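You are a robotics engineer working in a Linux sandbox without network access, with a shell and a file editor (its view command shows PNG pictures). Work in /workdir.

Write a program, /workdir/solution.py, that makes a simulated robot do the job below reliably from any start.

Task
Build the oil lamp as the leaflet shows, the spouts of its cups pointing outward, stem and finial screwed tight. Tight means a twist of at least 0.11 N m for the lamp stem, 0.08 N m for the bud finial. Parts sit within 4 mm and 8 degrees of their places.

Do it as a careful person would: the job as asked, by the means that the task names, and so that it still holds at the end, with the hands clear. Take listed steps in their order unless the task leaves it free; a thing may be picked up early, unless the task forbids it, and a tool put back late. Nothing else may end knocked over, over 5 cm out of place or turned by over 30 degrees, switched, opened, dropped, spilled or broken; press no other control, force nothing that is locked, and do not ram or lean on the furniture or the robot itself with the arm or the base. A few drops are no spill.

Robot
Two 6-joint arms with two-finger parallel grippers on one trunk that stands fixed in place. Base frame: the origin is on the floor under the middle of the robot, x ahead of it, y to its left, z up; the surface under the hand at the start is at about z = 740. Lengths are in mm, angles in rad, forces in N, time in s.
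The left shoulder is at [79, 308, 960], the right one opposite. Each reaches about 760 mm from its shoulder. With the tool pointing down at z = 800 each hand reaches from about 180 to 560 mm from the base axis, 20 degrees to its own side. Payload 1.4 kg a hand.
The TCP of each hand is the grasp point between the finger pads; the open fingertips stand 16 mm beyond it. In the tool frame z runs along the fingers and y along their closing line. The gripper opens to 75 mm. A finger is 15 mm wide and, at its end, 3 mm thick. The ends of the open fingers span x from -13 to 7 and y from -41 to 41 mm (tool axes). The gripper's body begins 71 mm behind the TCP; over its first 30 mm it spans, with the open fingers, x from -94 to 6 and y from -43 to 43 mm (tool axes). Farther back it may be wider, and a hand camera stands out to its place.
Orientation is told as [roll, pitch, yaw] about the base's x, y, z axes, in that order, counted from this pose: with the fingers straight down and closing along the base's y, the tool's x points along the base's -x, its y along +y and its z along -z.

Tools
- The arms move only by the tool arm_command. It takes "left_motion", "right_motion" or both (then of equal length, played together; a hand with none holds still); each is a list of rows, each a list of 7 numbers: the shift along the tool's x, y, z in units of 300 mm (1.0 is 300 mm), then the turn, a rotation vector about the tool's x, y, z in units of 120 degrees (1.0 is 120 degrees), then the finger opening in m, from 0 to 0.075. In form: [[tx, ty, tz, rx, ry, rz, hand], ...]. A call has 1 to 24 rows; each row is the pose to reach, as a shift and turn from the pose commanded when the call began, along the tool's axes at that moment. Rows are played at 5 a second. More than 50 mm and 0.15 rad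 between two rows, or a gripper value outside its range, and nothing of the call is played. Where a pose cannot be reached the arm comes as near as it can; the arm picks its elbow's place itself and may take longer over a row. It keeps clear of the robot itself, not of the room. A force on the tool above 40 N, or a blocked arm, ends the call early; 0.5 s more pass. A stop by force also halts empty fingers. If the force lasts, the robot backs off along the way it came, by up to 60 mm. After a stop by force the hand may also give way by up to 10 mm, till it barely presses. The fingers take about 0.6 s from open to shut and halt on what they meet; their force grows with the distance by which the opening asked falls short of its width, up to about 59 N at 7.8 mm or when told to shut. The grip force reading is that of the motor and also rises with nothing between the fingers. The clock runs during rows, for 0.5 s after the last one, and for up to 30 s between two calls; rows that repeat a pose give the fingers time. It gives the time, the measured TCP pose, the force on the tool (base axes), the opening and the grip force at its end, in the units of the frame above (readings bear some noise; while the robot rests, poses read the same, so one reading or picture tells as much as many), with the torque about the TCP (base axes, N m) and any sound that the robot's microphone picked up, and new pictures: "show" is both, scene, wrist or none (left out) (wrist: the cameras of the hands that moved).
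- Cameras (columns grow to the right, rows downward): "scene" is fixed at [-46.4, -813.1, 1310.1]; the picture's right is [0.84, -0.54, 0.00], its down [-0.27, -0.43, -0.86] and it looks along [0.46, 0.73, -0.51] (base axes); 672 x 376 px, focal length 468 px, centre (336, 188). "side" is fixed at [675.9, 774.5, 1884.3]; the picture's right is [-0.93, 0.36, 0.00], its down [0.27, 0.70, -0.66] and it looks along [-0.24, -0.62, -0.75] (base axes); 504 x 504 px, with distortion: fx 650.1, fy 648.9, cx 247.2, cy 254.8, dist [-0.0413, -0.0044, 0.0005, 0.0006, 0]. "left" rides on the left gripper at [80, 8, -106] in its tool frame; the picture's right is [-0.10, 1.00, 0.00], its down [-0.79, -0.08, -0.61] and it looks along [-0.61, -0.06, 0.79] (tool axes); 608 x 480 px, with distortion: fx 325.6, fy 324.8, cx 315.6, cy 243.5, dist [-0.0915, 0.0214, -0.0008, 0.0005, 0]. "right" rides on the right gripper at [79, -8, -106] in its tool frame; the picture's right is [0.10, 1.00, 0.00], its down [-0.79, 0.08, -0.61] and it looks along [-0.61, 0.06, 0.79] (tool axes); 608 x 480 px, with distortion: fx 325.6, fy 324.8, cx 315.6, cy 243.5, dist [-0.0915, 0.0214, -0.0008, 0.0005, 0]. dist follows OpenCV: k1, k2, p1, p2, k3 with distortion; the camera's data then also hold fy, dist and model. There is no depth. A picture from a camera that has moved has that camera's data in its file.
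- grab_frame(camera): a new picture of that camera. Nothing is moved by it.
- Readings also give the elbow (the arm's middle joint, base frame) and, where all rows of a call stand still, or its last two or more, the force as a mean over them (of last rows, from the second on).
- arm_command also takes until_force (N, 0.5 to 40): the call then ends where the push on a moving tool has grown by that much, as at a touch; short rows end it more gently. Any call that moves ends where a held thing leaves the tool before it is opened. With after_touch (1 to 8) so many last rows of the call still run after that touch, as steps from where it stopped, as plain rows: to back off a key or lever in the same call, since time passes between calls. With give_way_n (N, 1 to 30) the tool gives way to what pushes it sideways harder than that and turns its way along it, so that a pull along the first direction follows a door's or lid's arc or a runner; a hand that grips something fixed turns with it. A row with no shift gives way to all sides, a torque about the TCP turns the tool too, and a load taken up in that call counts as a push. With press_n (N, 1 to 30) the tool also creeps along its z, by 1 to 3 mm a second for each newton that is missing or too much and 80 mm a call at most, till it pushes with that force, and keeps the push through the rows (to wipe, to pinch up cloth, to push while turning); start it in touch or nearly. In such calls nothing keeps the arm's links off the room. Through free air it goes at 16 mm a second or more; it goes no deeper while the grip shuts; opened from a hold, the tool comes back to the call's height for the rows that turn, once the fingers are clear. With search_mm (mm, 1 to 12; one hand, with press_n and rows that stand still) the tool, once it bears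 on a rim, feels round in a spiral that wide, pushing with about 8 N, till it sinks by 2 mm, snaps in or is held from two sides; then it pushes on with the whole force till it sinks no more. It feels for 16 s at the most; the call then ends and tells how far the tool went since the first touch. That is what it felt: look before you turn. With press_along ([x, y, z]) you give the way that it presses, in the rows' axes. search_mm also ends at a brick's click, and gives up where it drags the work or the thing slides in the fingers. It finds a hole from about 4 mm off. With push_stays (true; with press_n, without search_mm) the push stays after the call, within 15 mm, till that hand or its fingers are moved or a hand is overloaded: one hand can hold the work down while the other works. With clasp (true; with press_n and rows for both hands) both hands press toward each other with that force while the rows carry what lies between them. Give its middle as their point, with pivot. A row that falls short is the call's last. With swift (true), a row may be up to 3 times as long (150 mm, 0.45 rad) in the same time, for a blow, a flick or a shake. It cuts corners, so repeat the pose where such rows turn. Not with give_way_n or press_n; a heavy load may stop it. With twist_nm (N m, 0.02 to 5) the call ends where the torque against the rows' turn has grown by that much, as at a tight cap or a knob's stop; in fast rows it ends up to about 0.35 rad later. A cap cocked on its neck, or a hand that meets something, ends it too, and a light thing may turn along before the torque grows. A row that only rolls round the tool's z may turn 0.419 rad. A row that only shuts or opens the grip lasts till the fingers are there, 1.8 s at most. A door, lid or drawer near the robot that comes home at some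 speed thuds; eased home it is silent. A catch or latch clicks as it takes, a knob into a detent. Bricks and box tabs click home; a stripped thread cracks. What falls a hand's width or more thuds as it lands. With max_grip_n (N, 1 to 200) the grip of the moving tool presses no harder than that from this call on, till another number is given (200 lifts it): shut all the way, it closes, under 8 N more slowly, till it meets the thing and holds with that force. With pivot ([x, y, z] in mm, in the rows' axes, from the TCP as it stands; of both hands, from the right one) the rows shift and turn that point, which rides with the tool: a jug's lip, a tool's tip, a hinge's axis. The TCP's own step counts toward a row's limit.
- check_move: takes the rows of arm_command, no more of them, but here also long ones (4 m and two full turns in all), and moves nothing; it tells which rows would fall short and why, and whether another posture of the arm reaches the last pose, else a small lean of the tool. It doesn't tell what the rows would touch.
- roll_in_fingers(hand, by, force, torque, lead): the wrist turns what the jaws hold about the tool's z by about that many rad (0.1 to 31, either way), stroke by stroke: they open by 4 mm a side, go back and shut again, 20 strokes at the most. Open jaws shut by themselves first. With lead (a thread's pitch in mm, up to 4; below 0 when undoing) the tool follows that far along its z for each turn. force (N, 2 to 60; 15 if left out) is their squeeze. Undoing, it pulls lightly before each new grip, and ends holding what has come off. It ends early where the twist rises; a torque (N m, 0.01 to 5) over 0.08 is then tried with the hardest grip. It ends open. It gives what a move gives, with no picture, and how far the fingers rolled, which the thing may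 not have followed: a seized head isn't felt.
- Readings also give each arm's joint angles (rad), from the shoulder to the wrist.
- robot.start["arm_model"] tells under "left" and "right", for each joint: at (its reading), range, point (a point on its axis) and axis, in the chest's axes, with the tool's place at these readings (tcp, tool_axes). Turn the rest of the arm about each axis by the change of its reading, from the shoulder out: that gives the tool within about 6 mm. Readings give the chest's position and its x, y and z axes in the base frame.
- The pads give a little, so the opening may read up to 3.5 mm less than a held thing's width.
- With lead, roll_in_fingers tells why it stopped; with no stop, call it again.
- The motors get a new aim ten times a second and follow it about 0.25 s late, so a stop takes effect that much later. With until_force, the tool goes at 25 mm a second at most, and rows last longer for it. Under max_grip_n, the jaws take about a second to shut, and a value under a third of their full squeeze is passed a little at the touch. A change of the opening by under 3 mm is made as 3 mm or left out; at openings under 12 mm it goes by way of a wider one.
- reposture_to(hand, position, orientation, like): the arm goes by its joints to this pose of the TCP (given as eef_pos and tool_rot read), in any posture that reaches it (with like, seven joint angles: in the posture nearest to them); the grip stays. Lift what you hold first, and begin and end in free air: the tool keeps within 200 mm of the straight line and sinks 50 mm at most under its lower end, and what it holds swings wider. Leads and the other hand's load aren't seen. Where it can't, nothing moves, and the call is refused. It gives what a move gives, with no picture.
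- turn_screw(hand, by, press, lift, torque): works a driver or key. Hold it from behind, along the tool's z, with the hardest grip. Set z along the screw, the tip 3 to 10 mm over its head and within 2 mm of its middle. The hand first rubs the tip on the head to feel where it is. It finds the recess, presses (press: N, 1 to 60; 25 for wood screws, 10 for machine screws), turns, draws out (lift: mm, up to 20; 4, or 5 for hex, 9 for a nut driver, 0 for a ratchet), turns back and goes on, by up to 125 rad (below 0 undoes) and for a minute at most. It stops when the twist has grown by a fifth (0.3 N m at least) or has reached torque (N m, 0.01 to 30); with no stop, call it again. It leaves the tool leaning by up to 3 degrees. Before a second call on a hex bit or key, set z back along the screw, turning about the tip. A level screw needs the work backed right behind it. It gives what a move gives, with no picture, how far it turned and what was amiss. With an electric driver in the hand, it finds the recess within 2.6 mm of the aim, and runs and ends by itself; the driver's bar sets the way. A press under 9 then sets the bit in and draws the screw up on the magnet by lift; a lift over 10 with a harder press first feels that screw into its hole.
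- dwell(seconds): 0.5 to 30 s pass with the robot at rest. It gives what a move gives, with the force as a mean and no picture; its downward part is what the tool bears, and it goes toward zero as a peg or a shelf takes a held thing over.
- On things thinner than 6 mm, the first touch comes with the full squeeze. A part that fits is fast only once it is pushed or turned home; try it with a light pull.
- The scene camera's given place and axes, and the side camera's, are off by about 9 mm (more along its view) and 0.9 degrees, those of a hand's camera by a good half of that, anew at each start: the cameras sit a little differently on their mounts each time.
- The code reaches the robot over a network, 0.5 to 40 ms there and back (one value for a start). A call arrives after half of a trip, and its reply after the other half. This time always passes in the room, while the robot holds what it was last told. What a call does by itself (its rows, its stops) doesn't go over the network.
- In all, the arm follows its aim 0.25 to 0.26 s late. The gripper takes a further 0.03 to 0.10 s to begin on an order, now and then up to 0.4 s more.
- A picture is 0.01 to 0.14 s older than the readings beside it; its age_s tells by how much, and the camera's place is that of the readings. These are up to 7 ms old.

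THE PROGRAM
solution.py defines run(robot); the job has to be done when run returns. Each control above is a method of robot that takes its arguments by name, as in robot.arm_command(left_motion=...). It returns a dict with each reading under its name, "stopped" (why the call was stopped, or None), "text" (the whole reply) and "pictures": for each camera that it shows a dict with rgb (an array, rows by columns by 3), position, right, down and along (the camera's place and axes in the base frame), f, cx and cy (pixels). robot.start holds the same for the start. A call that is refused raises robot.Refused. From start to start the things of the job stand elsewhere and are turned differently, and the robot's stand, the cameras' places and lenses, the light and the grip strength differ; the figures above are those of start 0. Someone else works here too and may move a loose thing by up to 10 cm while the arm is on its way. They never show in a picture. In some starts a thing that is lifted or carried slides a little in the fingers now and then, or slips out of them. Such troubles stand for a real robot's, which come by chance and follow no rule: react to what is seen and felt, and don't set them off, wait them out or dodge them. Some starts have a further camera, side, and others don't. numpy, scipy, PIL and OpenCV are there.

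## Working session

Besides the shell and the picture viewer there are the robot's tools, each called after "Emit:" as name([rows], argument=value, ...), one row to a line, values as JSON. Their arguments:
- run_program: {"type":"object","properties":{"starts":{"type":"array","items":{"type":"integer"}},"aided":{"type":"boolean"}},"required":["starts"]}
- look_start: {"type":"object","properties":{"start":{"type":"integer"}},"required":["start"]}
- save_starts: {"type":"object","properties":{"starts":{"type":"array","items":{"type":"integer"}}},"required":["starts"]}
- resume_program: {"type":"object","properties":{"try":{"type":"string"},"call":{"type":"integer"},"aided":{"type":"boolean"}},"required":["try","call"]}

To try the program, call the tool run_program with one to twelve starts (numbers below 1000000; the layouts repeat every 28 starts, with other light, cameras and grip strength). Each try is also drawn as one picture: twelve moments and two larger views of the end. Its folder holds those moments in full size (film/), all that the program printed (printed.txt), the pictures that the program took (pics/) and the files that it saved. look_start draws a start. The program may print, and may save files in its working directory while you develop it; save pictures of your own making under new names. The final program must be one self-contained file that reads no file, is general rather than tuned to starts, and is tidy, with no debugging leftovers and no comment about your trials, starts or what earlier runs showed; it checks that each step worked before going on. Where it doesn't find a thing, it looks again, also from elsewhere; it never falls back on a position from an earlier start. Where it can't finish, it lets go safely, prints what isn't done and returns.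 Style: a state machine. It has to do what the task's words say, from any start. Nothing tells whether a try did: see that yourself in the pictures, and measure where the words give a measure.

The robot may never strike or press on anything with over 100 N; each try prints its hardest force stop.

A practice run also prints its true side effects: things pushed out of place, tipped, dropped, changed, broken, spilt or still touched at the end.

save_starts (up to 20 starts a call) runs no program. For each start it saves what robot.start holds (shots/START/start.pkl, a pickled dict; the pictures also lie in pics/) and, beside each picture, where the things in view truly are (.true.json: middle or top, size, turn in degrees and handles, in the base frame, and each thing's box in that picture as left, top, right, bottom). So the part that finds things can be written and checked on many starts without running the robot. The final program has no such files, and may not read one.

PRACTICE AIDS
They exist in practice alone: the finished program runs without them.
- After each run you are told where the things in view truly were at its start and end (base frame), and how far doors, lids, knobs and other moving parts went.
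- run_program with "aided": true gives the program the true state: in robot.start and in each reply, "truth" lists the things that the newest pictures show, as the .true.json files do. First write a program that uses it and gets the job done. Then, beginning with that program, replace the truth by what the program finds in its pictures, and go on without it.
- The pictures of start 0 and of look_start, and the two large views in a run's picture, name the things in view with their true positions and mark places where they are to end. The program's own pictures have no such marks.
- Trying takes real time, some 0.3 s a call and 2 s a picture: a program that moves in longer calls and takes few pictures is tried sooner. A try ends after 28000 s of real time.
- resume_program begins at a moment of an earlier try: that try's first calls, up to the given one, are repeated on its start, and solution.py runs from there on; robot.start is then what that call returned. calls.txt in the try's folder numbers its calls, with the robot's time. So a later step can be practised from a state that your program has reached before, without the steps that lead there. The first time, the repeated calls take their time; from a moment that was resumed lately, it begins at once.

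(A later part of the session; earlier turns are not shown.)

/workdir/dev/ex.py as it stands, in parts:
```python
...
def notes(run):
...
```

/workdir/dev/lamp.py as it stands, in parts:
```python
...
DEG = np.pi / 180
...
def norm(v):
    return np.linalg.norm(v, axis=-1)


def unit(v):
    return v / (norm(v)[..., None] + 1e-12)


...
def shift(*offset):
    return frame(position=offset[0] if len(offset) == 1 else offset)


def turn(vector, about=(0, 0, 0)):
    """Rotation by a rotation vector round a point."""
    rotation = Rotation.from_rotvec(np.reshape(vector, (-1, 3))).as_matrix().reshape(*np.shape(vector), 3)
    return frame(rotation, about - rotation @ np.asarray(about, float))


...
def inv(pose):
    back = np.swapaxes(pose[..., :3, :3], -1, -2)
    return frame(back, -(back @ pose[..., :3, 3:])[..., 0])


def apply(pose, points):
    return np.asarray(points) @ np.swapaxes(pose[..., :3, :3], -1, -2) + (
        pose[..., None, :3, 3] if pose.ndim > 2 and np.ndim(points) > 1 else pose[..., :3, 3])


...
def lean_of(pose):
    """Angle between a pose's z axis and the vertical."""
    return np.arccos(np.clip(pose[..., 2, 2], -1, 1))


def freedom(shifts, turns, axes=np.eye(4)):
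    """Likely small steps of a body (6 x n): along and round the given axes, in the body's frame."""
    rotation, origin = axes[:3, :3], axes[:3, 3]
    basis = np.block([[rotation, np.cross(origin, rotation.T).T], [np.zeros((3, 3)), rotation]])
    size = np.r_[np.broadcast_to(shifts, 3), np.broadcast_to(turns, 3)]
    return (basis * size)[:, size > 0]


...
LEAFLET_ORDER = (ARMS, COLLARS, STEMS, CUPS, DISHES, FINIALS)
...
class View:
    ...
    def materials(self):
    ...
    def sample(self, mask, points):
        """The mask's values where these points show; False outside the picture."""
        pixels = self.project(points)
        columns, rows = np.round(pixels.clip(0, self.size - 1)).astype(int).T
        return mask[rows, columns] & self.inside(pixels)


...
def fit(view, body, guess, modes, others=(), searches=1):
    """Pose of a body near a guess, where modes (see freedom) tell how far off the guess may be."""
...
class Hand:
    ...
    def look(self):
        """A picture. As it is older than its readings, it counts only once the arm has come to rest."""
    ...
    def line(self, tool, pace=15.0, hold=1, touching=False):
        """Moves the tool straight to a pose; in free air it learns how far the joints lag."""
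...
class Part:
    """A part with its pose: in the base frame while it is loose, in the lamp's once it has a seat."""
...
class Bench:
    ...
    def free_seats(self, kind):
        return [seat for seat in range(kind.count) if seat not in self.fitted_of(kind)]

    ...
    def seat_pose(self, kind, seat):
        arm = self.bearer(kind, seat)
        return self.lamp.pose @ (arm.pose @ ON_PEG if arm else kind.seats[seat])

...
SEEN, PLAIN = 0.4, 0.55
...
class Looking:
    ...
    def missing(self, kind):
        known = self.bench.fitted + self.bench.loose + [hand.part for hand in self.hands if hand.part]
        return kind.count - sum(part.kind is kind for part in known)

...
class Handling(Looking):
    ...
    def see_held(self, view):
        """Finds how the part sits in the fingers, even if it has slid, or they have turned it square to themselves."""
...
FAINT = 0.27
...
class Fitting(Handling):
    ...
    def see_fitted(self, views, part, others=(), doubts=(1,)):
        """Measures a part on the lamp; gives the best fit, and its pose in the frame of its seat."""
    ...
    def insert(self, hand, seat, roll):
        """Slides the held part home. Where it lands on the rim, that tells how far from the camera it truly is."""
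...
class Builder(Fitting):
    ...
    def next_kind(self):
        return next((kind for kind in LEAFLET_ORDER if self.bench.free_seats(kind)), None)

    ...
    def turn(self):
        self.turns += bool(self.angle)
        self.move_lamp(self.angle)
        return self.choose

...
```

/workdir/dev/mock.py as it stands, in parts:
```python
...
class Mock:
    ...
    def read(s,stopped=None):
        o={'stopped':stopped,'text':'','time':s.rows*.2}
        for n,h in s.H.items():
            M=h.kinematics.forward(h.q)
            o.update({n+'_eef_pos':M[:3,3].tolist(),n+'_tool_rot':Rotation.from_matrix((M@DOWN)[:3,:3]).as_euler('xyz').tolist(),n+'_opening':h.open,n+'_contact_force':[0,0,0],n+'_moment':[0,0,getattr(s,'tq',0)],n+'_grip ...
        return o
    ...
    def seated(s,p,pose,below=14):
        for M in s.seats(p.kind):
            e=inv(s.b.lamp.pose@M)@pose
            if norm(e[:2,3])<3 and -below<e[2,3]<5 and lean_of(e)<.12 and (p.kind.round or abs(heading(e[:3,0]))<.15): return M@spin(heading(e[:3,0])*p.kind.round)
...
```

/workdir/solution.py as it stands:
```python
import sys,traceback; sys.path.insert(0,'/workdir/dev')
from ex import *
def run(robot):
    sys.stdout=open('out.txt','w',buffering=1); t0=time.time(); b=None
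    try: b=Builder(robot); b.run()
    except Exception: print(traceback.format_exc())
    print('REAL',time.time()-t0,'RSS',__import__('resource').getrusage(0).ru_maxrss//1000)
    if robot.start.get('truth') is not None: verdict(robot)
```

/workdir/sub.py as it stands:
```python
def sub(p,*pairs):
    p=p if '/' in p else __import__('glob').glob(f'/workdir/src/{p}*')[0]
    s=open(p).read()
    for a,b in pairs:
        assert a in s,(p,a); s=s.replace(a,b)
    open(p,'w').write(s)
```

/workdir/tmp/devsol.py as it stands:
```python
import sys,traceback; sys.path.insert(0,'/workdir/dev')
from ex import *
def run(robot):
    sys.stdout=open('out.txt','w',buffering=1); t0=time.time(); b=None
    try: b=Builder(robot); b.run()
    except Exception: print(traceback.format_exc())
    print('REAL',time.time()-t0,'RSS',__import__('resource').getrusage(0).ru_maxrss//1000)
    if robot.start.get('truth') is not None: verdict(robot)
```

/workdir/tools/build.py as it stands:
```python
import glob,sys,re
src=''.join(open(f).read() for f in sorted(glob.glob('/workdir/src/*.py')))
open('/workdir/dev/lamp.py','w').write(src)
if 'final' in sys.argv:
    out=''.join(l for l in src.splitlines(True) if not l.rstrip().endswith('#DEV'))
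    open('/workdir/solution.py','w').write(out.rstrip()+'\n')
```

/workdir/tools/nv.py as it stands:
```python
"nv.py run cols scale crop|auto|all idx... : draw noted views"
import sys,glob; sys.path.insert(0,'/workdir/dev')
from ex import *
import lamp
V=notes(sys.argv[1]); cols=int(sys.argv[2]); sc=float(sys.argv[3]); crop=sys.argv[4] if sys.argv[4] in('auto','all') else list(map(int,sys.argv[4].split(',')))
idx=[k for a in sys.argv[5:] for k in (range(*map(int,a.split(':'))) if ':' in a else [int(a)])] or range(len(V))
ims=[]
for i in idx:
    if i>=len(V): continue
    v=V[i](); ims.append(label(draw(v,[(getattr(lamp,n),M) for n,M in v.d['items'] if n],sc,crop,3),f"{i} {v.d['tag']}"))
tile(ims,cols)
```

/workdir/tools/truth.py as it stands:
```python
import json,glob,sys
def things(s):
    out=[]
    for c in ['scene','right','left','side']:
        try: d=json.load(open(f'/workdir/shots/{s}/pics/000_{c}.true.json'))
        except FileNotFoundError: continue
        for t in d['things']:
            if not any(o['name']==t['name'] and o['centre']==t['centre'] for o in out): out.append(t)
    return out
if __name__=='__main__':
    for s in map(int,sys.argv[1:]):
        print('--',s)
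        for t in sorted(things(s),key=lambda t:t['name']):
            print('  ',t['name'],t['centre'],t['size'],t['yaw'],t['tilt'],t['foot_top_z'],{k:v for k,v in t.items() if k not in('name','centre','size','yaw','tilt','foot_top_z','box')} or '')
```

```bash
cd /workdir/dev && cat > ../tmp/occ.py <<'E'
import sys,re,glob; sys.path.insert(0,'/workdir/dev')
from ex import *
import lamp, collections
R=collections.defaultdict(list)
for run in sys.argv[1:]:
  N=notes(run); L=open(glob.glob(f'/workdir/runs/{run}*')[0]+'/out.txt').read()
  for k in [int(k) for k in re.findall(r's lamp#(\d+)',L)]:
    v=N[k](); items=[(getattr(lamp,n),M) for n,M in v.d['items'] if n]; B=items[0][1]
    if v.opening<60: continue
    for kind in LEAFLET_ORDER:
        mine=[M for s,M in items if s is kind.shape]
        for seat in kind.seats:
            S=B@seat; there=[M for M in mine if norm((M-S)[:3,3])<9]
            oth=[(s,M) for s,M in items if not any(M is t for t in there)]
            f=fit(v,kind.shape,there[0] if there else S,freedom([.6,.6,1.2 if kind.round else .7],[.015,.025,.03]),oth,2)
            pts=apply(f.pose,kind.shape.skin); shown=v.sample(~v.materials.hidden,pts).mean(); metal=v.sample(v.materials.metal,pts).mean()/max(shown,.01)
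            if f.count>40: R[kind.name,bool(there)].append((round(f.score,2),f.count,round(metal,2),run[-3:],k))
        if len(mine)<kind.count: break
for key in sorted(R):
    r=sorted(R[key]); print(key,len(r),'median',r[len(r)//2][0],'extreme',[tuple(map(lambda x:x if isinstance(x,str) else float(x),x)) for x in (r[:4] if key[1] else r[-5:])])
E
python ../tmp/occ.py 048_start168 048_start171 048_start175 048_start191 047_start146 047_start158 047_start164 046_start123
```

```text
('arm', False) 134 median 0.09 extreme [(0.58, 165.0, 0.85, '168', 445.0), (0.59, 161.0, 0.85, '168', 439.0), (0.59, 176.0, 0.86, '168', 265.0), (0.6, 161.0, 0.87, '168', 266.0), (0.62, 177.0, 0.86, '168', 438.0)]
('arm', True) 213 median 0.52 extreme [(0.37, 156.0, 0.92, '191', 274.0), (0.37, 165.0, 0.9, '191', 314.0), (0.38, 53.0, 0.91, '191', 314.0), (0.38, 145.0, 0.93, '175', 384.0)]
('collar', True) 46 median 0.49 extreme [(0.36, 90.0, 0.86, '171', 336.0), (0.4, 90.0, 0.96, '191', 378.0), (0.4, 91.0, 0.97, '171', 335.0), (0.41, 91.0, 0.98, '191', 377.0)]
('cup', False) 32 median 0.1 extreme [(0.2, 93.0, 0.19, '171', 167.0), (0.21, 61.0, 0.74, '158', 142.0), (0.22, 54.0, 0.74, '123', 361.0), (0.24, 42.0, 0.75, '171', 167.0), (0.25, 105.0, 0.37, '158', 232.0)]
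('cup', True) 150 median 0.57 extreme [(0.44, 103.0, 0.79, '191', 315.0), (0.45, 105.0, 0.8, '191', 275.0), (0.46, 73.0, 0.97, '191', 314.0), (0.47, 159.0, 0.84, '191', 274.0)]
('dish', False) 4 median 0.1 extreme [(0.07, 186.0, 0.3, '191', 315.0), (0.08, 197.0, 0.39, '191', 314.0), (0.1, 200.0, 0.35, '146', 338.0), (0.13, 209.0, 0.29, '146', 337.0)]
('dish', True) 20 median 0.42 extreme [(0.33, 167.0, 0.96, '158', 337.0), (0.34, 164.0, 0.95, '158', 336.0), (0.35, 170.0, 0.96, '158', 417.0), (0.36, 165.0, 0.96, '158', 346.0)]
('finial', False) 6 median 0.09 extreme [(0.04, 78.0, 0.12, '158', 416.0), (0.07, 78.0, 0.27, '158', 347.0), (0.09, 80.0, 0.25, '158', 417.0), (0.12, 81.0, 0.09, '123', 434.0), (0.2, 80.0, 0.63, '123', 435.0)]
('finial', True) 14 median 0.53 extreme [(0.03, 76.0, 0.04, '158', 336.0), (0.04, 67.0, 0.05, '158', 337.0), (0.49, 79.0, 0.63, '171', 336.0), (0.51, 77.0, 0.8, '191', 377.0)]
('stem', False) 8 median 0.12 extreme [(0.06, 172.0, 0.32, '175', 151.0), (0.12, 169.0, 0.27, '164', 236.0), (0.13, 168.0, 0.46, '164', 235.0), (0.13, 172.0, 0.57, '123', 265.0), (0.17, 175.0, 0.55, '123', 266.0)]
('stem', True) 38 median 0.51 extreme [(0.41, 175.0, 0.86, '191', 315.0), (0.42, 172.0, 0.83, '191', 275.0), (0.44, 67.0, 0.92, '164', 435.0), (0.46, 74.0, 0.91, '158', 347.0)]
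```

```bash
cd /workdir && python - <<'E'
from sub import sub
sub('60',('''        for share in (0, 0.5, 1) if abs(axis[1]) > 0.15 else (0,):
            held = turn(share * np.arcsin(axis[1]) * unit(np.cross(Y, axis)), 9 * Z) @ hand.held
            modes = freedom([4, 1, 4], [0.04, 0.2, 0.06], inv(held) @ shift(0, 0, 8))
            wide = fit(view, shape, view.tool @ held, modes, others, 3)
            found = wide if wide.score > found.score + 0.04 else found
''','''        squarings = np.outer([0.5, 1] * bool(abs(axis[1]) > 0.15), np.arcsin(axis[1]) * unit(np.cross(Y, axis)))
        fits = [fit(view, shape, view.tool @ held, freedom([4, 1, 4], [0.04, 0.2, 0.06], inv(held) @ shift(0, 0, 8)), others, 3)
                for held in turn(np.r_[np.outer([0, -0.25, 0.25], Y), squarings], 9 * Z) @ hand.held]
        merits = [each.score * min(each.count / max(found.count, 1), 1) ** 0.3 for each in fits]
        wide = fits[np.argmax(merits)]  #DEV
        found = fits[np.argmax(merits)] if max(merits) > found.score + 0.04 else found
'''),('even if it has slid, or they have turned it square to themselves.','even if it has slid or pivoted, or they have squared it to themselves.'))
sub('70',('''            hand.line(shift(0, 0, kind.depth + 14 - landing[2]) @ hand.tool, 4, touching=True)
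''','''            hand.line(shift(0, 0, kind.depth + 14 - landing[2]) @ hand.tool, 4, touching=True)
            if landing[2] < kind.depth - 4.5:
                self.see_held(hand.look())
'''),('''    def leave(self, hand, part):
''','''    def seated(self, part, seat):
        """Enters a part as fitted to a seat."""
        bench = self.bench
        part.seat, part.pose = seat, inv(bench.lamp.pose) @ bench.seat_pose(part.kind, seat) @ shift(0, 0, part.kind.thread)
        bench.fitted.append(part)

    def find_seated(self, kind, views):
        """Looks whether a free seat is taken after all, as by a part that has left the fingers on its way in."""
        for seat in self.bench.free_seats(kind):
            part = Part(kind, None)
            self.seated(part, seat)
            found, local = self.see_fitted(views, part)
            if found.score > SEEN and found.count > 50 and in_place(kind, local):
                self.lost_at = None
                self.forget_extra(kind)
            else:
                self.bench.fitted.remove(part)

    def leave(self, hand, part):
'''),('''        return found.score > FAINT and norm(local[:3, 3]) < 4 + part.kind.thread and lean_of(local) < 7 * DEG
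''','''        return found.score > FAINT and in_place(part.kind, local)
'''),('''class Fitting(Handling):''','''def in_place(kind, local):
    """Whether a pose in a seat's frame is that of a seated part, but for its thread."""
    return norm(local[:3, 3]) < 4 + kind.thread and lean_of(local) < 7 * DEG


class Fitting(Handling):'''))
sub('55',('''        """Adds a loose part to the known ones; of too many of a kind the least sure is dropped."""
        loose = self.bench.loose
        loose.append(part)
        if self.missing(part.kind) < 0:
            loose.remove(min((other for other in loose if other.kind is part.kind), key=lambda other: other.merit))
''','''        self.bench.loose.append(part)
        self.forget_extra(part.kind)

    def loose_of(self, kind):
        return [part for part in self.bench.loose if part.kind is kind]

    def forget_extra(self, kind):
        """Of too many known parts of a kind, drops the least sure loose one."""
        if self.missing(kind) < 0 and self.loose_of(kind):
            self.bench.loose.remove(min(self.loose_of(kind), key=lambda part: part.merit))
'''))
sub('80',('''    def loose_of(self, kind):
        return [part for part in self.bench.loose if part.kind is kind]

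''',''),('''        part.seat = seat
        part.pose = inv(self.bench.lamp.pose) @ self.bench.seat_pose(part.kind, seat) @ shift(0, 0, part.kind.thread)
        self.bench.fitted.append(part)
''','''        self.seated(part, seat)
'''),('''        last = bench.fitted[-1].kind if bench.fitted else None
''','''        kind = self.next_kind()
        if views and kind and (kind.count > 1 or self.missing(kind) > 0):
            self.find_seated(kind, views)
        last = bench.fitted[-1].kind if bench.fitted else None
'''))
sub('40',('''        self.lags = np.array([[-7, -21, -13, -10, -8, -9], [6, 14, 7, 8, 8, 9]]) / 1000
''','''        self.lags = LAGS.copy()
'''),('''ELBOW_PACE = 0.1
''','''ELBOW_PACE = 0.1
LAGS = np.array([[-7, -21, -13, -10, -8, -9], [6, 14, 7, 8, 8, 9]]) / 1000
'''),('''            self.lags += 0.004 * np.sign(off) * (share < 0.3) * (self.taps[way] > 0.027)
''','''            stuck = (share < 0.3) & (self.taps[way] > 0.027) & (np.sign(off) * (self.lags - LAGS).mean(0) < 0.024)
            self.lags += 0.004 * np.sign(off) * stuck
'''))
E
python tools/build.py; cd dev; sed -i 's/if v.opening<60: continue/if len(items)!=6: continue/' ../tmp/occ.py; python ../tmp/occ.py 048_start170 048_start171 048_start175 048_start191 048_start183 048_start186 047_start146 047_start158 047_start164 046_start123; grep -c "" ../src/*; grep -h " tap " ../runs/048_start168/out.txt | awk '{print}' | sed -n '400,410p'
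```

```text
('arm', True) 100 median 0.51 extreme [(0.14, 70.0, 0.99, '191', 142.0), (0.15, 75.0, 1.0, '123', 253.0), (0.21, 180.0, 0.98, '158', 100.0), (0.26, 174.0, 0.87, '186', 112.0)]
('collar', False) 20 median 0.13 extreme [(0.14, 211.0, 0.95, '146', 118.0), (0.16, 230.0, 0.97, '123', 247.0), (0.17, 216.0, 0.9, '170', 101.0), (0.2, 151.0, 0.62, '186', 106.0), (0.29, 149.0, 0.8, '183', 119.0)]
../src/10_geometry.py:103
../src/15_dev.py:14
../src/20_mesh.py:113
../src/25_parts.py:61
../src/27_kinds.py:121
../src/30_vision.py:239
../src/40_hand.py:317
../src/50_bench.py:190
../src/55_looking.py:407
../src/60_handling.py:242
../src/70_fitting.py:299
../src/80_states.py:298
81s     tap [-5.05 -3.32  0.  ] [-1.46 -1.75 -0.38] [35. 35. 19.]
81s     tap [-3.59 -1.57  0.  ] [-0.07  0.02  0.09] [35. 35. 19.]
81s     tap [-3.52 -1.59  0.  ] [0.35 0.   0.  ] [35. 35. 19.]
81s     tap [-3.87 -1.59  0.  ] [-0.6  -0.83  0.02] [35. 35. 19.]
81s     tap [-4.82  7.67  0.  ] [ 0.37  1.67 -1.35] [35.  34.5 19. ]
81s     tap [-5.19  6.    0.  ] [-3.7   2.08 -0.56] [35.  34.5 19. ]
81s     tap [-1.49  3.92  0.  ] [ 0.47 -0.07 -0.37] [35. 35. 19.]
81s     tap [-1.96  3.99  0.  ] [0.33 0.7  0.82] [35. 35. 19.]
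81s     tap [-2.29  3.29  0.  ] [-3.07  3.97  0.58] [35. 35. 19.]
81s     tap [2.3  2.05 0.  ] [ 3.13  0.72 -0.65] [31. 35. 19.]
82s     tap [2.41 1.84 0.  ] [ 2.9   0.21 -0.74] [31. 35. 19.]
```

```bash
cd /workdir && python - <<'E'
from sub import sub
sub('70',('''            if found.score > SEEN and found.count > 50 and in_place(kind, local):
''','''            possible = self.missing(kind) + len(self.loose_of(kind)) >= 0
            if possible and found.score > SEEN and found.count > 50 and in_place(kind, local):
'''))
E
python tools/build.py; grep -v " tap \|moving" runs/048_start168/out.txt | tail -48 | cut -c1-150; python tools/nv.py 048_start168 3 1.0 0,0,608,400 434 436 441 444 456 457
```

```text
122s examine#434 arm 0.61 [0.05 0.48 0.73][ 1.67 0.89 -0.02]
122s STATE choose
122s STATE plan
122s plan arm [450.82  49.76 765.99] left True 0.00 1.33 0.00 0.24 0
122s STATE pick
122s examine#435 arm 0.53 [-2.12 -0.24 -1.02][0.26 0.42 0.12]
122s retilt#436 arm 0.53 0.53 [450.64  51.61 764.28] 9.26 87.92
122s refind#437 arm 0.28 164 [1.73 0.72 1.15][-0.03 -0.02 2.86]
pick: the arm is not where it was
122s STATE recover
123s lamp#438 0.63 487 [ 0.11 0.29 -0.42][ 0.1 -0.02 -0.04]
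124s lamp#439 0.62 530 [-0.46 0.26 0.03][-0.09 0.09 0.02]
124s fitted#440 arm 4 0.58 162 [0.14 0.19 0.09][0.04 1.39 0.06]
124s STATE choose
124s STATE plan
124s plan arm [450.64  51.66 764.34] left True 0.00 1.33 0.00 0.24 0
124s STATE pick
124s again [10.97 -3.54 5.12][ 0.89 0.7 -1.22]
124s examine#441 arm 0.01 [1.69 0.1 1.03][-0.63 -0.15 -5.01]
124s retilt#442 arm 0.01 0.07 [447.26  52.38 768.19] 22.81 107.73
127s retilt#443 finial 0.27 0.27 [468.01  79.99 760.03] 99.19 77.08
127s anew#444 finial 0.27 [468.52  80.11 759.32] 89.67
pick: the arm is not where it was
127s STATE recover
128s lamp#445 0.64 500 [ 1.32 0.51 -0.15][ 0.09 -0.03 0.08]
128s lamp#446 0.63 534 [-1.18 -0.75 0.14][-0.09 0.04 -0.1 ]
128s fitted#447 arm 4 0.58 163 [0.19 0.08 0.06][0.03 1.45 0.19]
128s STATE choose
128s STATE search
129s rack#448 0.08 [2.79 2.1 1.65][ 0.13 -0.19 -1.48]
129s rack#449 0.02 [3.19 0.37 1.54][ 0.08 0.  -1.21]
129s rack#450 0.00 [0. 0. 0.][0. 0. 0.]
129s rack#451 0.00 [0. 0. 0.][0. 0. 0.]
129s rack#452 0.00 [0. 0. 0.][0. 0. 0.]
130s part#453 arm 0.64 [474.3   53.49 756.49] 77.94 -81.29 1433.57
130s explored#454 left 994.96 1076.35 18 [0, 0, 0, 0, 0, 0]
130s STATE choose
130s STATE plan
131s plan arm [421.   187.97 755.4 ] left False 0.00 4.73 0.04 0.24 0
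131s STATE pick
131s examine#455 arm 0.56 [-1.77 0.78 0.72][-0.35 -0.53 -0.96]
131s refind#456 arm 0.56 359 [-0.51 -0.37 0.74][-0.34 -0.11 -0.14]
131s at grasp [ 2.64 -1.47 -8.83][ 0.67 0.83 -0.1 ] [0.9, -0.3, 9.2]
131s grip 0.00
pick: the fingers missed the arm
131s STATE give_up
Not done: 4 x arm not fitted; 1 x collar not fitted; 1 x stem not fitted; 5 x cup not fitted; 1 x dish not fitted; 1 x finial not fitted
REAL 1497.242558479309 RSS 322
```

View /workdir/tmp/a.png

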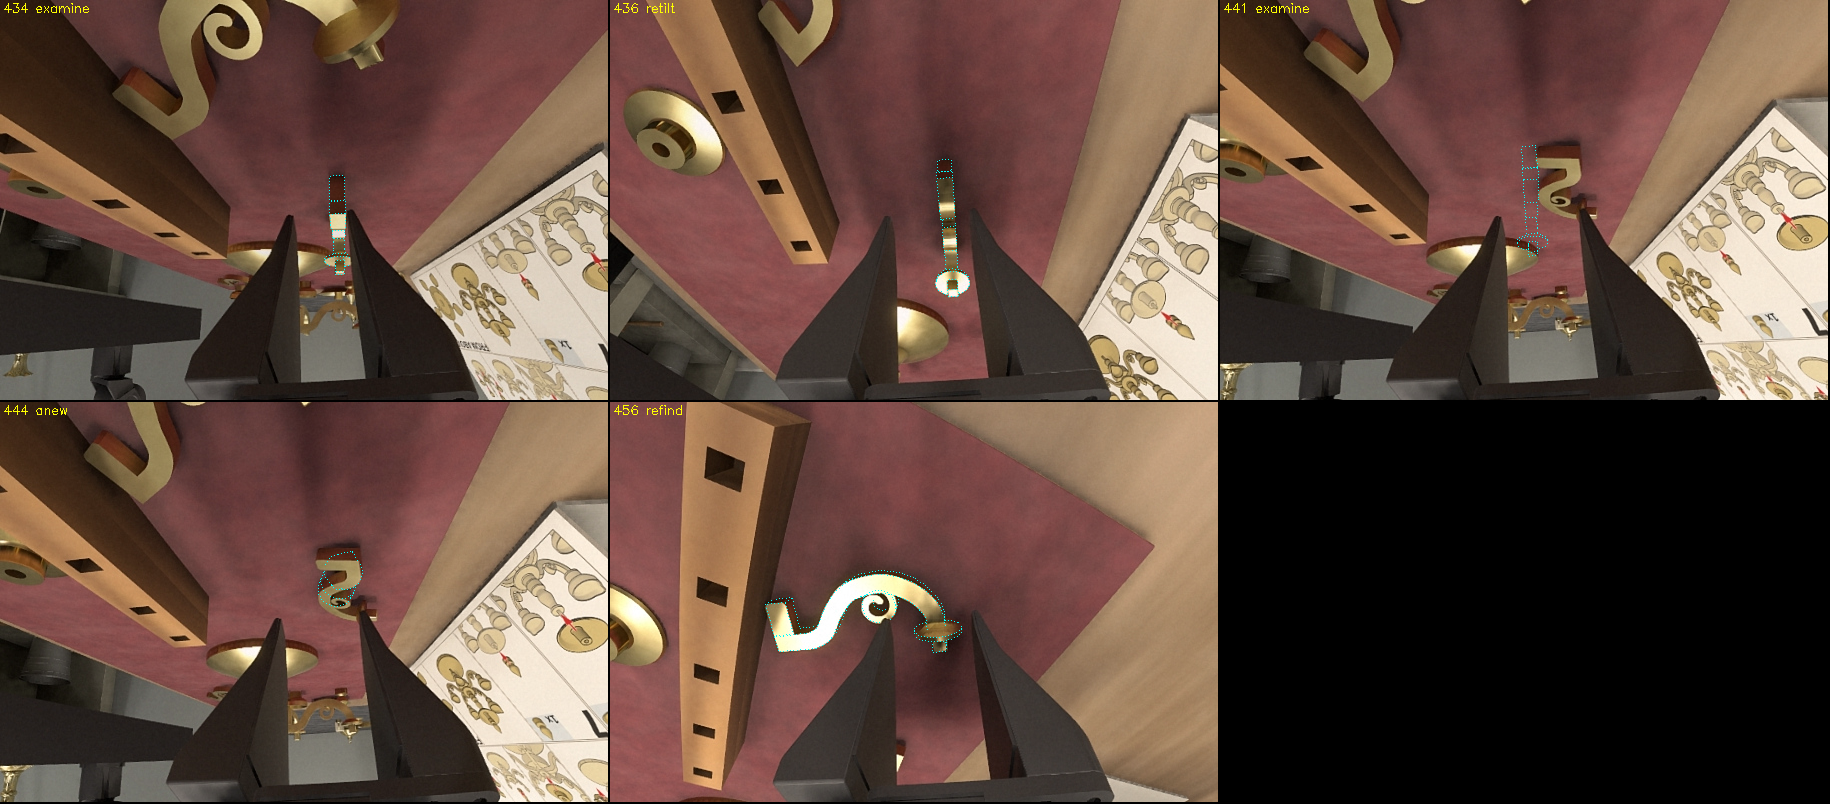

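```bash
cd /workdir && cp tmp/devsol.py solution.py && cd dev && (timeout 550 python mock.py 0,drop 2>&1 | tail -5 & timeout 550 python mock.py 19 2>&1 | tail -5; wait); ls ../mock | head; grep -v "^[0-9]*s " ../mock/0*/out.txt | tail
```

```text
Traceback (most recent call last):
  File "/workdir/dev/mock.py", line 123, in <module>
    st,*dr=map(int,a.split(',')); d=f'/workdir/mock/m_start{st}'; os.makedirs(d,exist_ok=True); os.chdir(d)
    ^^^^^^
ValueError: invalid literal for int() with base 10: 'drop'
19 153s calls 452 pics 199 rows 2863 fitted 14 bumps 2 -2.245494729996949 
m_start0
m_start1
m_start10
m_start12
m_start18
m_start19
m_start21
m_start23
m_start26
m_start27
grep: ../mock/0*/out.txt: No such file or directory
```

Emit:
run_program(starts=[196,215,201,208,216,217,222,223])

```text
start 196: the program ran to its end; ended at 1473 s after 980 calls; force stops 0; side effects: none; picture: runs/049_start196/film.png
truly, at the start (base frame, mm): lamp arm middle [404.0, 234.0, 780.0], turned 0.0 degrees; oil cup middle [233.0, -79.0, 762.0], turned -35.0 degrees; lamp arm middle [404.0, 192.0, 780.0], turned 0.0 degrees; oil cup middle [538.0, -293.0, 754.0], turned 128.0 degrees; lamp arm middle [404.0, 150.0, 780.0], turned 0.0 degrees; oil cup middle [286.0, -332.0, 762.0], turned -45.0 degrees; lamp arm middle [404.0, 108.0, 780.0], turned 0.0 degrees; oil cup middle [263.0, -208.0, 762.0], turned 173.0 degrees; lamp arm middle [404.0, 66.0, 780.0], turned 0.0 degrees; oil cup middle [391.0, -331.0, 762.0], turned 112.0 degrees; locking collar middle [301.0, 123.0, 757.0], turned 175.0 degrees; top dish middle [453.0, -438.0, 761.0], turned -117.0 degrees; lamp stem middle [521.0, -118.0, 758.0], turned -89.0 degrees; bud finial middle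 [349.0, -474.0, 758.0], turned -115.0 degrees; oil lamp base middle [375.0, -100.0, 805.0], turned -90.0 degrees; red felt board middle [365.0, -100.0, 762.0], turned -90.0 degrees
truly, at the end (base frame, mm): lamp arm middle [424.0, -127.0, 821.0], turned -26.0 degrees; oil cup middle [458.0, -143.0, 844.0], turned -26.0 degrees; lamp arm middle [363.0, -159.0, 821.0], turned -98.0 degrees; oil cup middle [438.0, -31.0, 844.0], turned 47.0 degrees; lamp arm middle [313.0, -111.0, 821.0], turned -170.0 degrees; oil cup middle [326.0, -15.0, 844.0], turned 118.0 degrees; lamp arm middle [344.0, -49.0, 821.0], turned 118.0 degrees; oil cup middle [358.0, -197.0, 844.0], turned -98.0 degrees; lamp arm middle [412.0, -58.0, 821.0], turned 46.0 degrees; oil cup middle [276.0, -118.0, 844.0], turned -170.0 degrees; locking collar middle [372.0, -101.0, 844.0], turned 66.0 degrees; top dish middle [372.0, -101.0, 920.0], turned -97.0 degrees; lamp stem middle [371.0, -101.0, 897.0], turned -167.0 degrees; bud finial middle [371.0, -101.0, 954.0], turned 128.0 degrees; red pill case middle [280.0, 525.0, 749.0], turned 90.0 degrees; brass paperweight middle [370.0, 525.0, 748.0], turned 100.0 degrees
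truly, parts that move: brown mailer right inner wall turns from 90 (shut) to 0 (open) degrees: 0 at the start, 0 to 0 on the way, 0 at the end

start 215: the program ran to its end; ended at 621 s after 476 calls; force stops 0; side effects: none; picture: runs/049_start215/film.png
truly, at the start (base frame, mm): lamp arm middle [699.0, -156.0, 780.0], turned -45.0 degrees; oil cup middle [171.0, -662.0, 754.0], turned -59.0 degrees; lamp arm middle [669.0, -185.0, 780.0], turned -45.0 degrees; oil cup middle [487.0, -475.0, 762.0], turned -136.0 degrees; lamp arm middle [639.0, -215.0, 780.0], turned -45.0 degrees; oil cup middle [94.0, -529.0, 762.0], turned -154.0 degrees; lamp arm middle [610.0, -245.0, 780.0], turned -45.0 degrees; oil cup middle [223.0, -408.0, 762.0], turned -139.0 degrees; lamp arm middle [580.0, -274.0, 780.0], turned -45.0 degrees; oil cup middle [277.0, -309.0, 762.0], turned -53.0 degrees; locking collar middle [571.0, -65.0, 757.0], turned 12.0 degrees; top dish middle [287.0, -618.0, 761.0], turned -145.0 degrees; lamp stem middle [555.0, -499.0, 754.0], turned -15.0 degrees; bud finial middle [232.0, -692.0, 758.0], turned -121.0 degrees; oil lamp base middle [442.0, -371.0, 805.0], turned -135.0 degrees; red felt board middle [435.0, -364.0, 762.0], turned -135.0 degrees
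truly, at the end (base frame, mm): lamp arm middle [694.0, -155.0, 772.0], turned -60.0 degrees; oil cup middle [171.0, -662.0, 754.0], turned -59.0 degrees; lamp arm middle [415.0, -424.0, 821.0], turned -117.0 degrees; oil cup middle [322.0, -530.0, 762.0], turned -165.0 degrees; lamp arm middle [433.0, -313.0, 821.0], turned 99.0 degrees; oil cup middle [94.0, -529.0, 762.0], turned -154.0 degrees; lamp arm middle [495.0, -344.0, 821.0], turned 27.0 degrees; oil cup middle [223.0, -408.0, 762.0], turned -139.0 degrees; lamp arm middle [484.0, -413.0, 821.0], turned -45.0 degrees; oil cup middle [277.0, -309.0, 762.0], turned -53.0 degrees; locking collar middle [571.0, -65.0, 757.0], turned 13.0 degrees; top dish middle [287.0, -618.0, 761.0], turned -145.0 degrees; lamp stem middle [278.0, -474.0, 760.0], turned -47.0 degrees; bud finial middle [235.0, -694.0, 758.0], turned -93.0 degrees; oil lamp base middle [442.0, -371.0, 805.0], turned -135.0 degrees; red felt board middle [435.0, -364.0, 762.0], turned -135.0 degrees

start 201: the program ran to its end; ended at 1512 s after 1044 calls; force stops 0; side effects: none; picture: runs/049_start201/film.png
truly, at the start (base frame, mm): lamp arm middle [554.0, 234.0, 780.0], turned 0.0 degrees; oil cup middle [468.0, -495.0, 753.0], turned 175.0 degrees; lamp arm middle [554.0, 192.0, 780.0], turned 0.0 degrees; oil cup middle [658.0, -259.0, 762.0], turned 45.0 degrees; lamp arm middle [554.0, 150.0, 780.0], turned 0.0 degrees; oil cup middle [542.0, -437.0, 762.0], turned -168.0 degrees; lamp arm middle [554.0, 108.0, 780.0], turned 0.0 degrees; oil cup middle [559.0, -208.0, 762.0], turned 131.0 degrees; lamp arm middle [554.0, 66.0, 780.0], turned 0.0 degrees; oil cup middle [557.0, -295.0, 762.0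], turned 124.0 degrees; locking collar middle [435.0, 197.0, 757.0], turned 163.0 degrees; top dish middle [661.0, -88.0, 761.0], turned -168.0 degrees; lamp stem middle [464.0, -236.0, 760.0], turned 47.0 degrees; bud finial middle [386.0, -483.0, 753.0], turned -29.0 degrees; red pill case middle [430.0, 525.0, 749.0], turned 90.0 degrees; brass paperweight middle [520.0, 525.0, 748.0], turned 100.0 degrees
truly, at the end (base frame, mm): lamp arm middle [485.0, -66.0, 821.0], turned -19.0 degrees; oil cup middle [336.0, -74.0, 844.0], turned -163.0 degrees; lamp arm middle [372.0, -63.0, 821.0], turned -163.0 degrees; oil cup middle [520.0, -78.0, 844.0], turned -19.0 degrees; lamp arm middle [428.0, -105.0, 821.0], turned -91.0 degrees; oil cup middle [374.0, 34.0, 844.0], turned 125.0 degrees; lamp arm middle [465.0, 1.0, 821.0], turned 53.0 degrees; oil cup middle [426.0, -143.0, 844.0], turned -91.0 degrees; lamp arm middle [396.0, 3.0, 821.0], turned 125.0 degrees; oil cup middle [487.0, 31.0, 844.0], turned 53.0 degrees; locking collar middle [429.0, -45.0, 844.0], turned 134.0 degrees; top dish middle [428.0, -46.0, 920.0], turned -150.0 degrees; lamp stem middle [429.0, -46.0, 897.0], turned -133.0 degrees; bud finial middle [429.0, -46.0, 954.0], turned 120.0 degrees; brown mailer right inner wall middle [480.0, 603.0, 741.0], turned to 0.0 degrees (shut 90.0, open 0.0); brass paperweight middle [520.0, 525.0, 748.0], turned 100.0 degrees
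truly, parts that move: brown mailer right front ear turns from 90 (shut) to 0 (open) degrees: -0 at the start, -0 to -0 on the way, -0 at the end; brown mailer right inner wall turns from 90 (shut) to 0 (open) degrees: 0 at the start, 0 to 0 on the way, 0 at the end

start 208: the program ran to its end; ended at 1277 s after 784 calls; force stops 0; side effects: none; picture: runs/049_start208/film.png
truly, at the start (base frame, mm): lamp arm middle [454.0, 334.0, 780.0], turned 0.0 degrees; oil cup middle [518.0, -365.0, 762.0], turned -85.0 degrees; lamp arm middle [454.0, 292.0, 780.0], turned 0.0 degrees; oil cup middle [375.0, -386.0, 753.0], turned -116.0 degrees; lamp arm middle [454.0, 250.0, 780.0], turned 0.0 degrees; oil cup middle [570.0, -130.0, 762.0], turned -37.0 degrees; lamp arm middle [454.0, 208.0, 780.0], turned 0.0 degrees; oil cup middle [543.0, -52.0, 762.0], turned 18.0 degrees; lamp arm middle [454.0, 166.0, 780.0], turned 0.0 degrees; oil cup middle [331.0, -183.0, 762.0], turned 39.0 degrees; locking collar middle [313.0, 102.0, 757.0], turned 152.0 degrees; top dish middle [598.0, -278.0, 755.0], turned 4.0 degrees; lamp stem middle [588.0, 90.0, 756.0], turned -49.0 degrees; bud finial middle [307.0, 20.0, 760.0], turned -81.0 degrees; oil lamp base middle [425.0, 0.0, 805.0], turned -90.0 degrees; red felt board middle [415.0, 0.0, 762.0], turned -90.0 degrees
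truly, at the end (base frame, mm): lamp arm middle [372.0, 18.0, 821.0], turned 62.0 degrees; oil cup middle [277.0, 36.0, 844.0], turned 134.0 degrees; lamp arm middle [402.0, -44.0, 821.0], turned -10.0 degrees; oil cup middle [358.0, -130.0, 844.0], turned -82.0 degrees; lamp arm middle [353.0, -93.0, 821.0], turned -82.0 degrees; oil cup middle [440.0, -51.0, 844.0], turned -10.0 degrees; lamp arm middle [303.0, 8.0, 821.0], turned 134.0 degrees; oil cup middle [390.0, 52.0, 844.0], turned 62.0 degrees; lamp arm middle [291.0, -60.0, 821.0], turned -154.0 degrees; oil cup middle [257.0, -77.0, 844.0], turned -155.0 degrees; locking collar middle [344.0, -35.0, 844.0], turned 77.0 degrees; top dish middle [345.0, -34.0, 920.0], turned 37.0 degrees; lamp stem middle [344.0, -34.0, 897.0], turned -14.0 degrees; bud finial middle [344.0, -34.0, 954.0], turned 15.0 degrees; red pill case middle [330.0, 625.0, 749.0], turned 90.0 degrees; brass paperweight middle [420.0, 625.0, 748.0], turned 100.0 degrees

start 216: the program ran to its end; ended at 1602 s after 1072 calls; force stops 0; side effects: none; picture: runs/049_start216/film.png
truly, at the start (base frame, mm): lamp arm middle [404.0, 284.0, 780.0], turned 0.0 degrees; oil cup middle [251.0, 59.0, 762.0], turned 18.0 degrees; lamp arm middle [404.0, 242.0, 780.0], turned 0.0 degrees; oil cup middle [266.0, -16.0, 762.0], turned 15.0 degrees; lamp arm middle [404.0, 200.0, 780.0], turned 0.0 degrees; oil cup middle [203.0, -449.0, 753.0], turned -161.0 degrees; lamp arm middle [404.0, 158.0, 780.0], turned 0.0 degrees; oil cup middle [214.0, -154.0, 762.0], turned 88.0 degrees; lamp arm middle [404.0, 116.0, 780.0], turned 0.0 degrees; oil cup middle [341.0, -392.0, 762.0], turned -105.0 degrees; locking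 collar middle [310.0, 273.0, 757.0], turned -126.0 degrees; top dish middle [497.0, -330.0, 761.0], turned -118.0 degrees; lamp stem middle [520.0, 195.0, 759.0], turned -71.0 degrees; bud finial middle [473.0, 57.0, 760.0], turned -71.0 degrees; oil lamp base middle [375.0, -50.0, 805.0], turned -90.0 degrees; red felt board middle [365.0, -50.0, 762.0], turned -90.0 degrees
truly, at the end (base frame, mm): lamp arm middle [361.0, -103.0, 821.0], turned -113.0 degrees; oil cup middle [362.0, 45.0, 844.0], turned 103.0 degrees; lamp arm middle [370.0, 9.0, 821.0], turned 103.0 degrees; oil cup middle [466.0, 1.0, 844.0], turned 31.0 degrees; lamp arm middle [325.0, -44.0, 821.0], turned 175.0 degrees; oil cup middle [345.0, -138.0, 844.0], turned -113.0 degrees; lamp arm middle [434.0, -19.0, 821.0], turned 31.0 degrees; oil cup middle [456.0, -113.0, 844.0], turned -41.0 degrees; lamp arm middle [428.0, -88.0, 821.0], turned -41.0 degrees; oil cup middle [287.0, -41.0, 844.0], turned 175.0 degrees; locking collar middle [383.0, -49.0, 844.0], turned 91.0 degrees; top dish middle [383.0, -49.0, 920.0], turned -140.0 degrees; lamp stem middle [384.0, -49.0, 897.0], turned 57.0 degrees; bud finial middle [384.0, -49.0, 954.0], turned 64.0 degrees; red pill case middle [280.0, 575.0, 749.0], turned 90.0 degrees; brass paperweight middle [370.0, 575.0, 748.0], turned 100.0 degrees

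start 217: the program ran to its end; ended at 1413 s after 866 calls; force stops 0; side effects: none; picture: runs/049_start217/film.png
truly, at the start (base frame, mm): lamp arm middle [504.0, 384.0, 780.0], turned 0.0 degrees; oil cup middle [345.0, 83.0, 762.0], turned -131.0 degrees; lamp arm middle [504.0, 342.0, 780.0], turned 0.0 degrees; oil cup middle [525.0, -218.0, 762.0], turned 105.0 degrees; lamp arm middle [504.0, 300.0, 780.0], turned 0.0 degrees; oil cup middle [580.0, -352.0, 754.0], turned -170.0 degrees; lamp arm middle [504.0, 258.0, 780.0], turned 0.0 degrees; oil cup middle [593.0, -34.0, 762.0], turned 98.0 degrees; lamp arm middle [504.0, 216.0, 780.0], turned 0.0 degrees; oil cup middle [344.0, -30.0, 762.0], turned -55.0 degrees; locking collar middle [600.0, 380.0, 757.0], turned -175.0 degrees; top dish middle [400.0, -296.0, 761.0], turned 76.0 degrees; lamp stem middle [532.0, -62.0, 761.0], turned -128.0 degrees; bud finial middle [607.0, 27.0, 760.0], turned 9.0 degrees; oil lamp base middle [475.0, 50.0, 805.0], turned -90.0 degrees; red felt board middle [465.0, 50.0, 762.0], turned -90.0 degrees
truly, at the end (base frame, mm): lamp arm middle [403.0, 143.0, 821.0], turned 64.0 degrees; oil cup middle [308.0, 157.0, 844.0], turned 135.0 degrees; lamp arm middle [326.0, 62.0, 821.0], turned -152.0 degrees; oil cup middle [293.0, 44.0, 844.0], turned -151.0 degrees; lamp arm middle [389.0, 32.0, 821.0], turned -80.0 degrees; oil cup middle [474.0, 78.0, 844.0], turned -8.0 degrees; lamp arm middle [437.0, 82.0, 821.0], turned -8.0 degrees; oil cup middle [395.0, -5.0, 844.0], turned -80.0 degrees; lamp arm middle [335.0, 131.0, 821.0], turned 136.0 degrees; oil cup middle [420.0, 178.0, 844.0], turned 64.0 degrees; locking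 collar middle [378.0, 91.0, 844.0], turned -176.0 degrees; top dish middle [378.0, 91.0, 920.0], turned 37.0 degrees; lamp stem middle [378.0, 90.0, 897.0], turned 160.0 degrees; bud finial middle [378.0, 90.0, 954.0], turned -51.0 degrees
truly, parts that move: brown mailer right front ear turns from 90 (shut) to 0 (open) degrees: -0 at the start, -0 to -0 on the way, -0 at the end
/workdir/dev/lamp.py:1538: RuntimeWarning: divide by zero encountered in divide
  across, down, distances = abs(seen[..., 0] / seen[..., 2]), seen[..., 1] / seen[..., 2], norm(seen)

start 222: the program ran to its end; ended at 1048 s after 687 calls; force stops 0; side effects: none; picture: runs/049_start222/film.png
truly, at the start (base frame, mm): lamp arm middle [554.0, 334.0, 780.0], turned 0.0 degrees; oil cup middle [704.0, -191.0, 756.0], turned -89.0 degrees; lamp arm middle [554.0, 292.0, 780.0], turned 0.0 degrees; oil cup middle [374.0, 42.0, 762.0], turned 146.0 degrees; lamp arm middle [554.0, 250.0, 780.0], turned 0.0 degrees; oil cup middle [635.0, -97.0, 762.0], turned 18.0 degrees; lamp arm middle [554.0, 208.0, 780.0], turned 0.0 degrees; oil cup middle [416.0, -388.0, 753.0], turned 22.0 degrees; lamp arm middle [554.0, 166.0, 780.0], turned 0.0 degrees; oil cup middle [686.0, -354.0, 758.0], turned -149.0 degrees; locking collar middle [468.0, 181.0, 757.0], turned 87.0 degrees; top dish middle [509.0, -155.0, 761.0], turned 34.0 degrees; lamp stem middle [379.0, 172.0, 760.0], turned 54.0 degrees; bud finial middle [497.0, -253.0, 760.0], turned 168.0 degrees; red pill case middle [430.0, 625.0, 749.0], turned 90.0 degrees; brass paperweight middle [520.0, 625.0, 748.0], turned 100.0 degrees
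truly, at the end (base frame, mm): lamp arm middle [375.0, 46.0, 821.0], turned 179.0 degrees; oil cup middle [704.0, -191.0, 756.0], turned -89.0 degrees; lamp arm middle [481.0, 9.0, 821.0], turned -37.0 degrees; oil cup middle [337.0, 47.0, 844.0], turned 179.0 degrees; lamp arm middle [483.0, 78.0, 821.0], turned 35.0 degrees; oil cup middle [511.0, -14.0, 844.0], turned -36.0 degrees; lamp arm middle [415.0, -11.0, 821.0], turned -109.0 degrees; oil cup middle [402.0, -47.0, 844.0], turned -111.0 degrees; lamp arm middle [417.0, 101.0, 821.0], turned 107.0 degrees; oil cup middle [686.0, -354.0, 758.0], turned -149.0 degrees; locking collar middle [434.0, 45.0, 844.0], turned -43.0 degrees; top dish middle [509.0, -155.0, 761.0], turned 34.0 degrees; lamp stem middle [434.0, 44.0, 897.0], turned 14.0 degrees; bud finial middle [497.0, -253.0, 760.0], turned 168.0 degrees; red pill case middle [430.0, 625.0, 749.0], turned 90.0 degrees; brass paperweight middle [520.0, 625.0, 748.0], turned 100.0 degrees
truly, parts that move: brown mailer right front ear turns from 90 (shut) to 0 (open) degrees: -0 at the start, -0 to -0 on the way, -0 at the end

start 223: the program ran to its end; ended at 1422 s after 954 calls; force stops 0; side effects: none; picture: runs/049_start223/film.png
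truly, at the start (base frame, mm): lamp arm middle [404.0, 384.0, 780.0], turned 0.0 degrees; oil cup middle [328.0, -64.0, 762.0], turned 114.0 degrees; lamp arm middle [404.0, 342.0, 780.0], turned 0.0 degrees; oil cup middle [386.0, -342.0, 753.0], turned 20.0 degrees; lamp arm middle [404.0, 300.0, 780.0], turned 0.0 degrees; oil cup middle [240.0, -226.0, 762.0], turned -63.0 degrees; lamp arm middle [404.0, 258.0, 780.0], turned 0.0 degrees; oil cup middle [501.0, 88.0, 762.0], turned 64.0 degrees; lamp arm middle [404.0, 216.0, 780.0], turned 0.0 degrees; oil cup middle [246.0, -39.0, 762.0], turned -84.0 degrees; locking collar middle [239.0, 289.0, 757.0], turned 126.0 degrees; top dish middle [434.0, -201.0, 761.0], turned -169.0 degrees; lamp stem middle [236.0, 43.0, 761.0], turned 129.0 degrees; bud finial middle [416.0, -38.0, 760.0], turned -150.0 degrees; oil lamp base middle [375.0, 50.0, 805.0], turned -90.0 degrees; red felt board middle [365.0, 50.0, 762.0], turned -90.0 degrees
truly, at the end (base frame, mm): lamp arm middle [343.0, 7.0, 821.0], turned -129.0 degrees; oil cup middle [474.0, 77.0, 844.0], turned 14.0 degrees; lamp arm middle [326.0, 74.0, 821.0], turned 159.0 degrees; oil cup middle [319.0, -22.0, 844.0], turned -129.0 degrees; lamp arm middle [412.0, 2.0, 821.0], turned -57.0 degrees; oil cup middle [433.0, -30.0, 844.0], turned -58.0 degrees; lamp arm middle [438.0, 67.0, 821.0], turned 15.0 degrees; oil cup middle [386.0, 149.0, 844.0], turned 87.0 degrees; lamp arm middle [384.0, 111.0, 821.0], turned 87.0 degrees; oil cup middle [290.0, 88.0, 844.0], turned 158.0 degrees; locking collar middle [381.0, 52.0, 844.0], turned 86.0 degrees; top dish middle [381.0, 52.0, 920.0], turned 149.0 degrees; lamp stem middle [381.0, 52.0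, 897.0], turned -134.0 degrees; bud finial middle [381.0, 52.0, 954.0], turned 34.0 degrees; red pill case middle [280.0, 675.0, 749.0], turned 90.0 degrees; brass paperweight middle [370.0, 675.0, 748.0], turned 100.0 degrees
```

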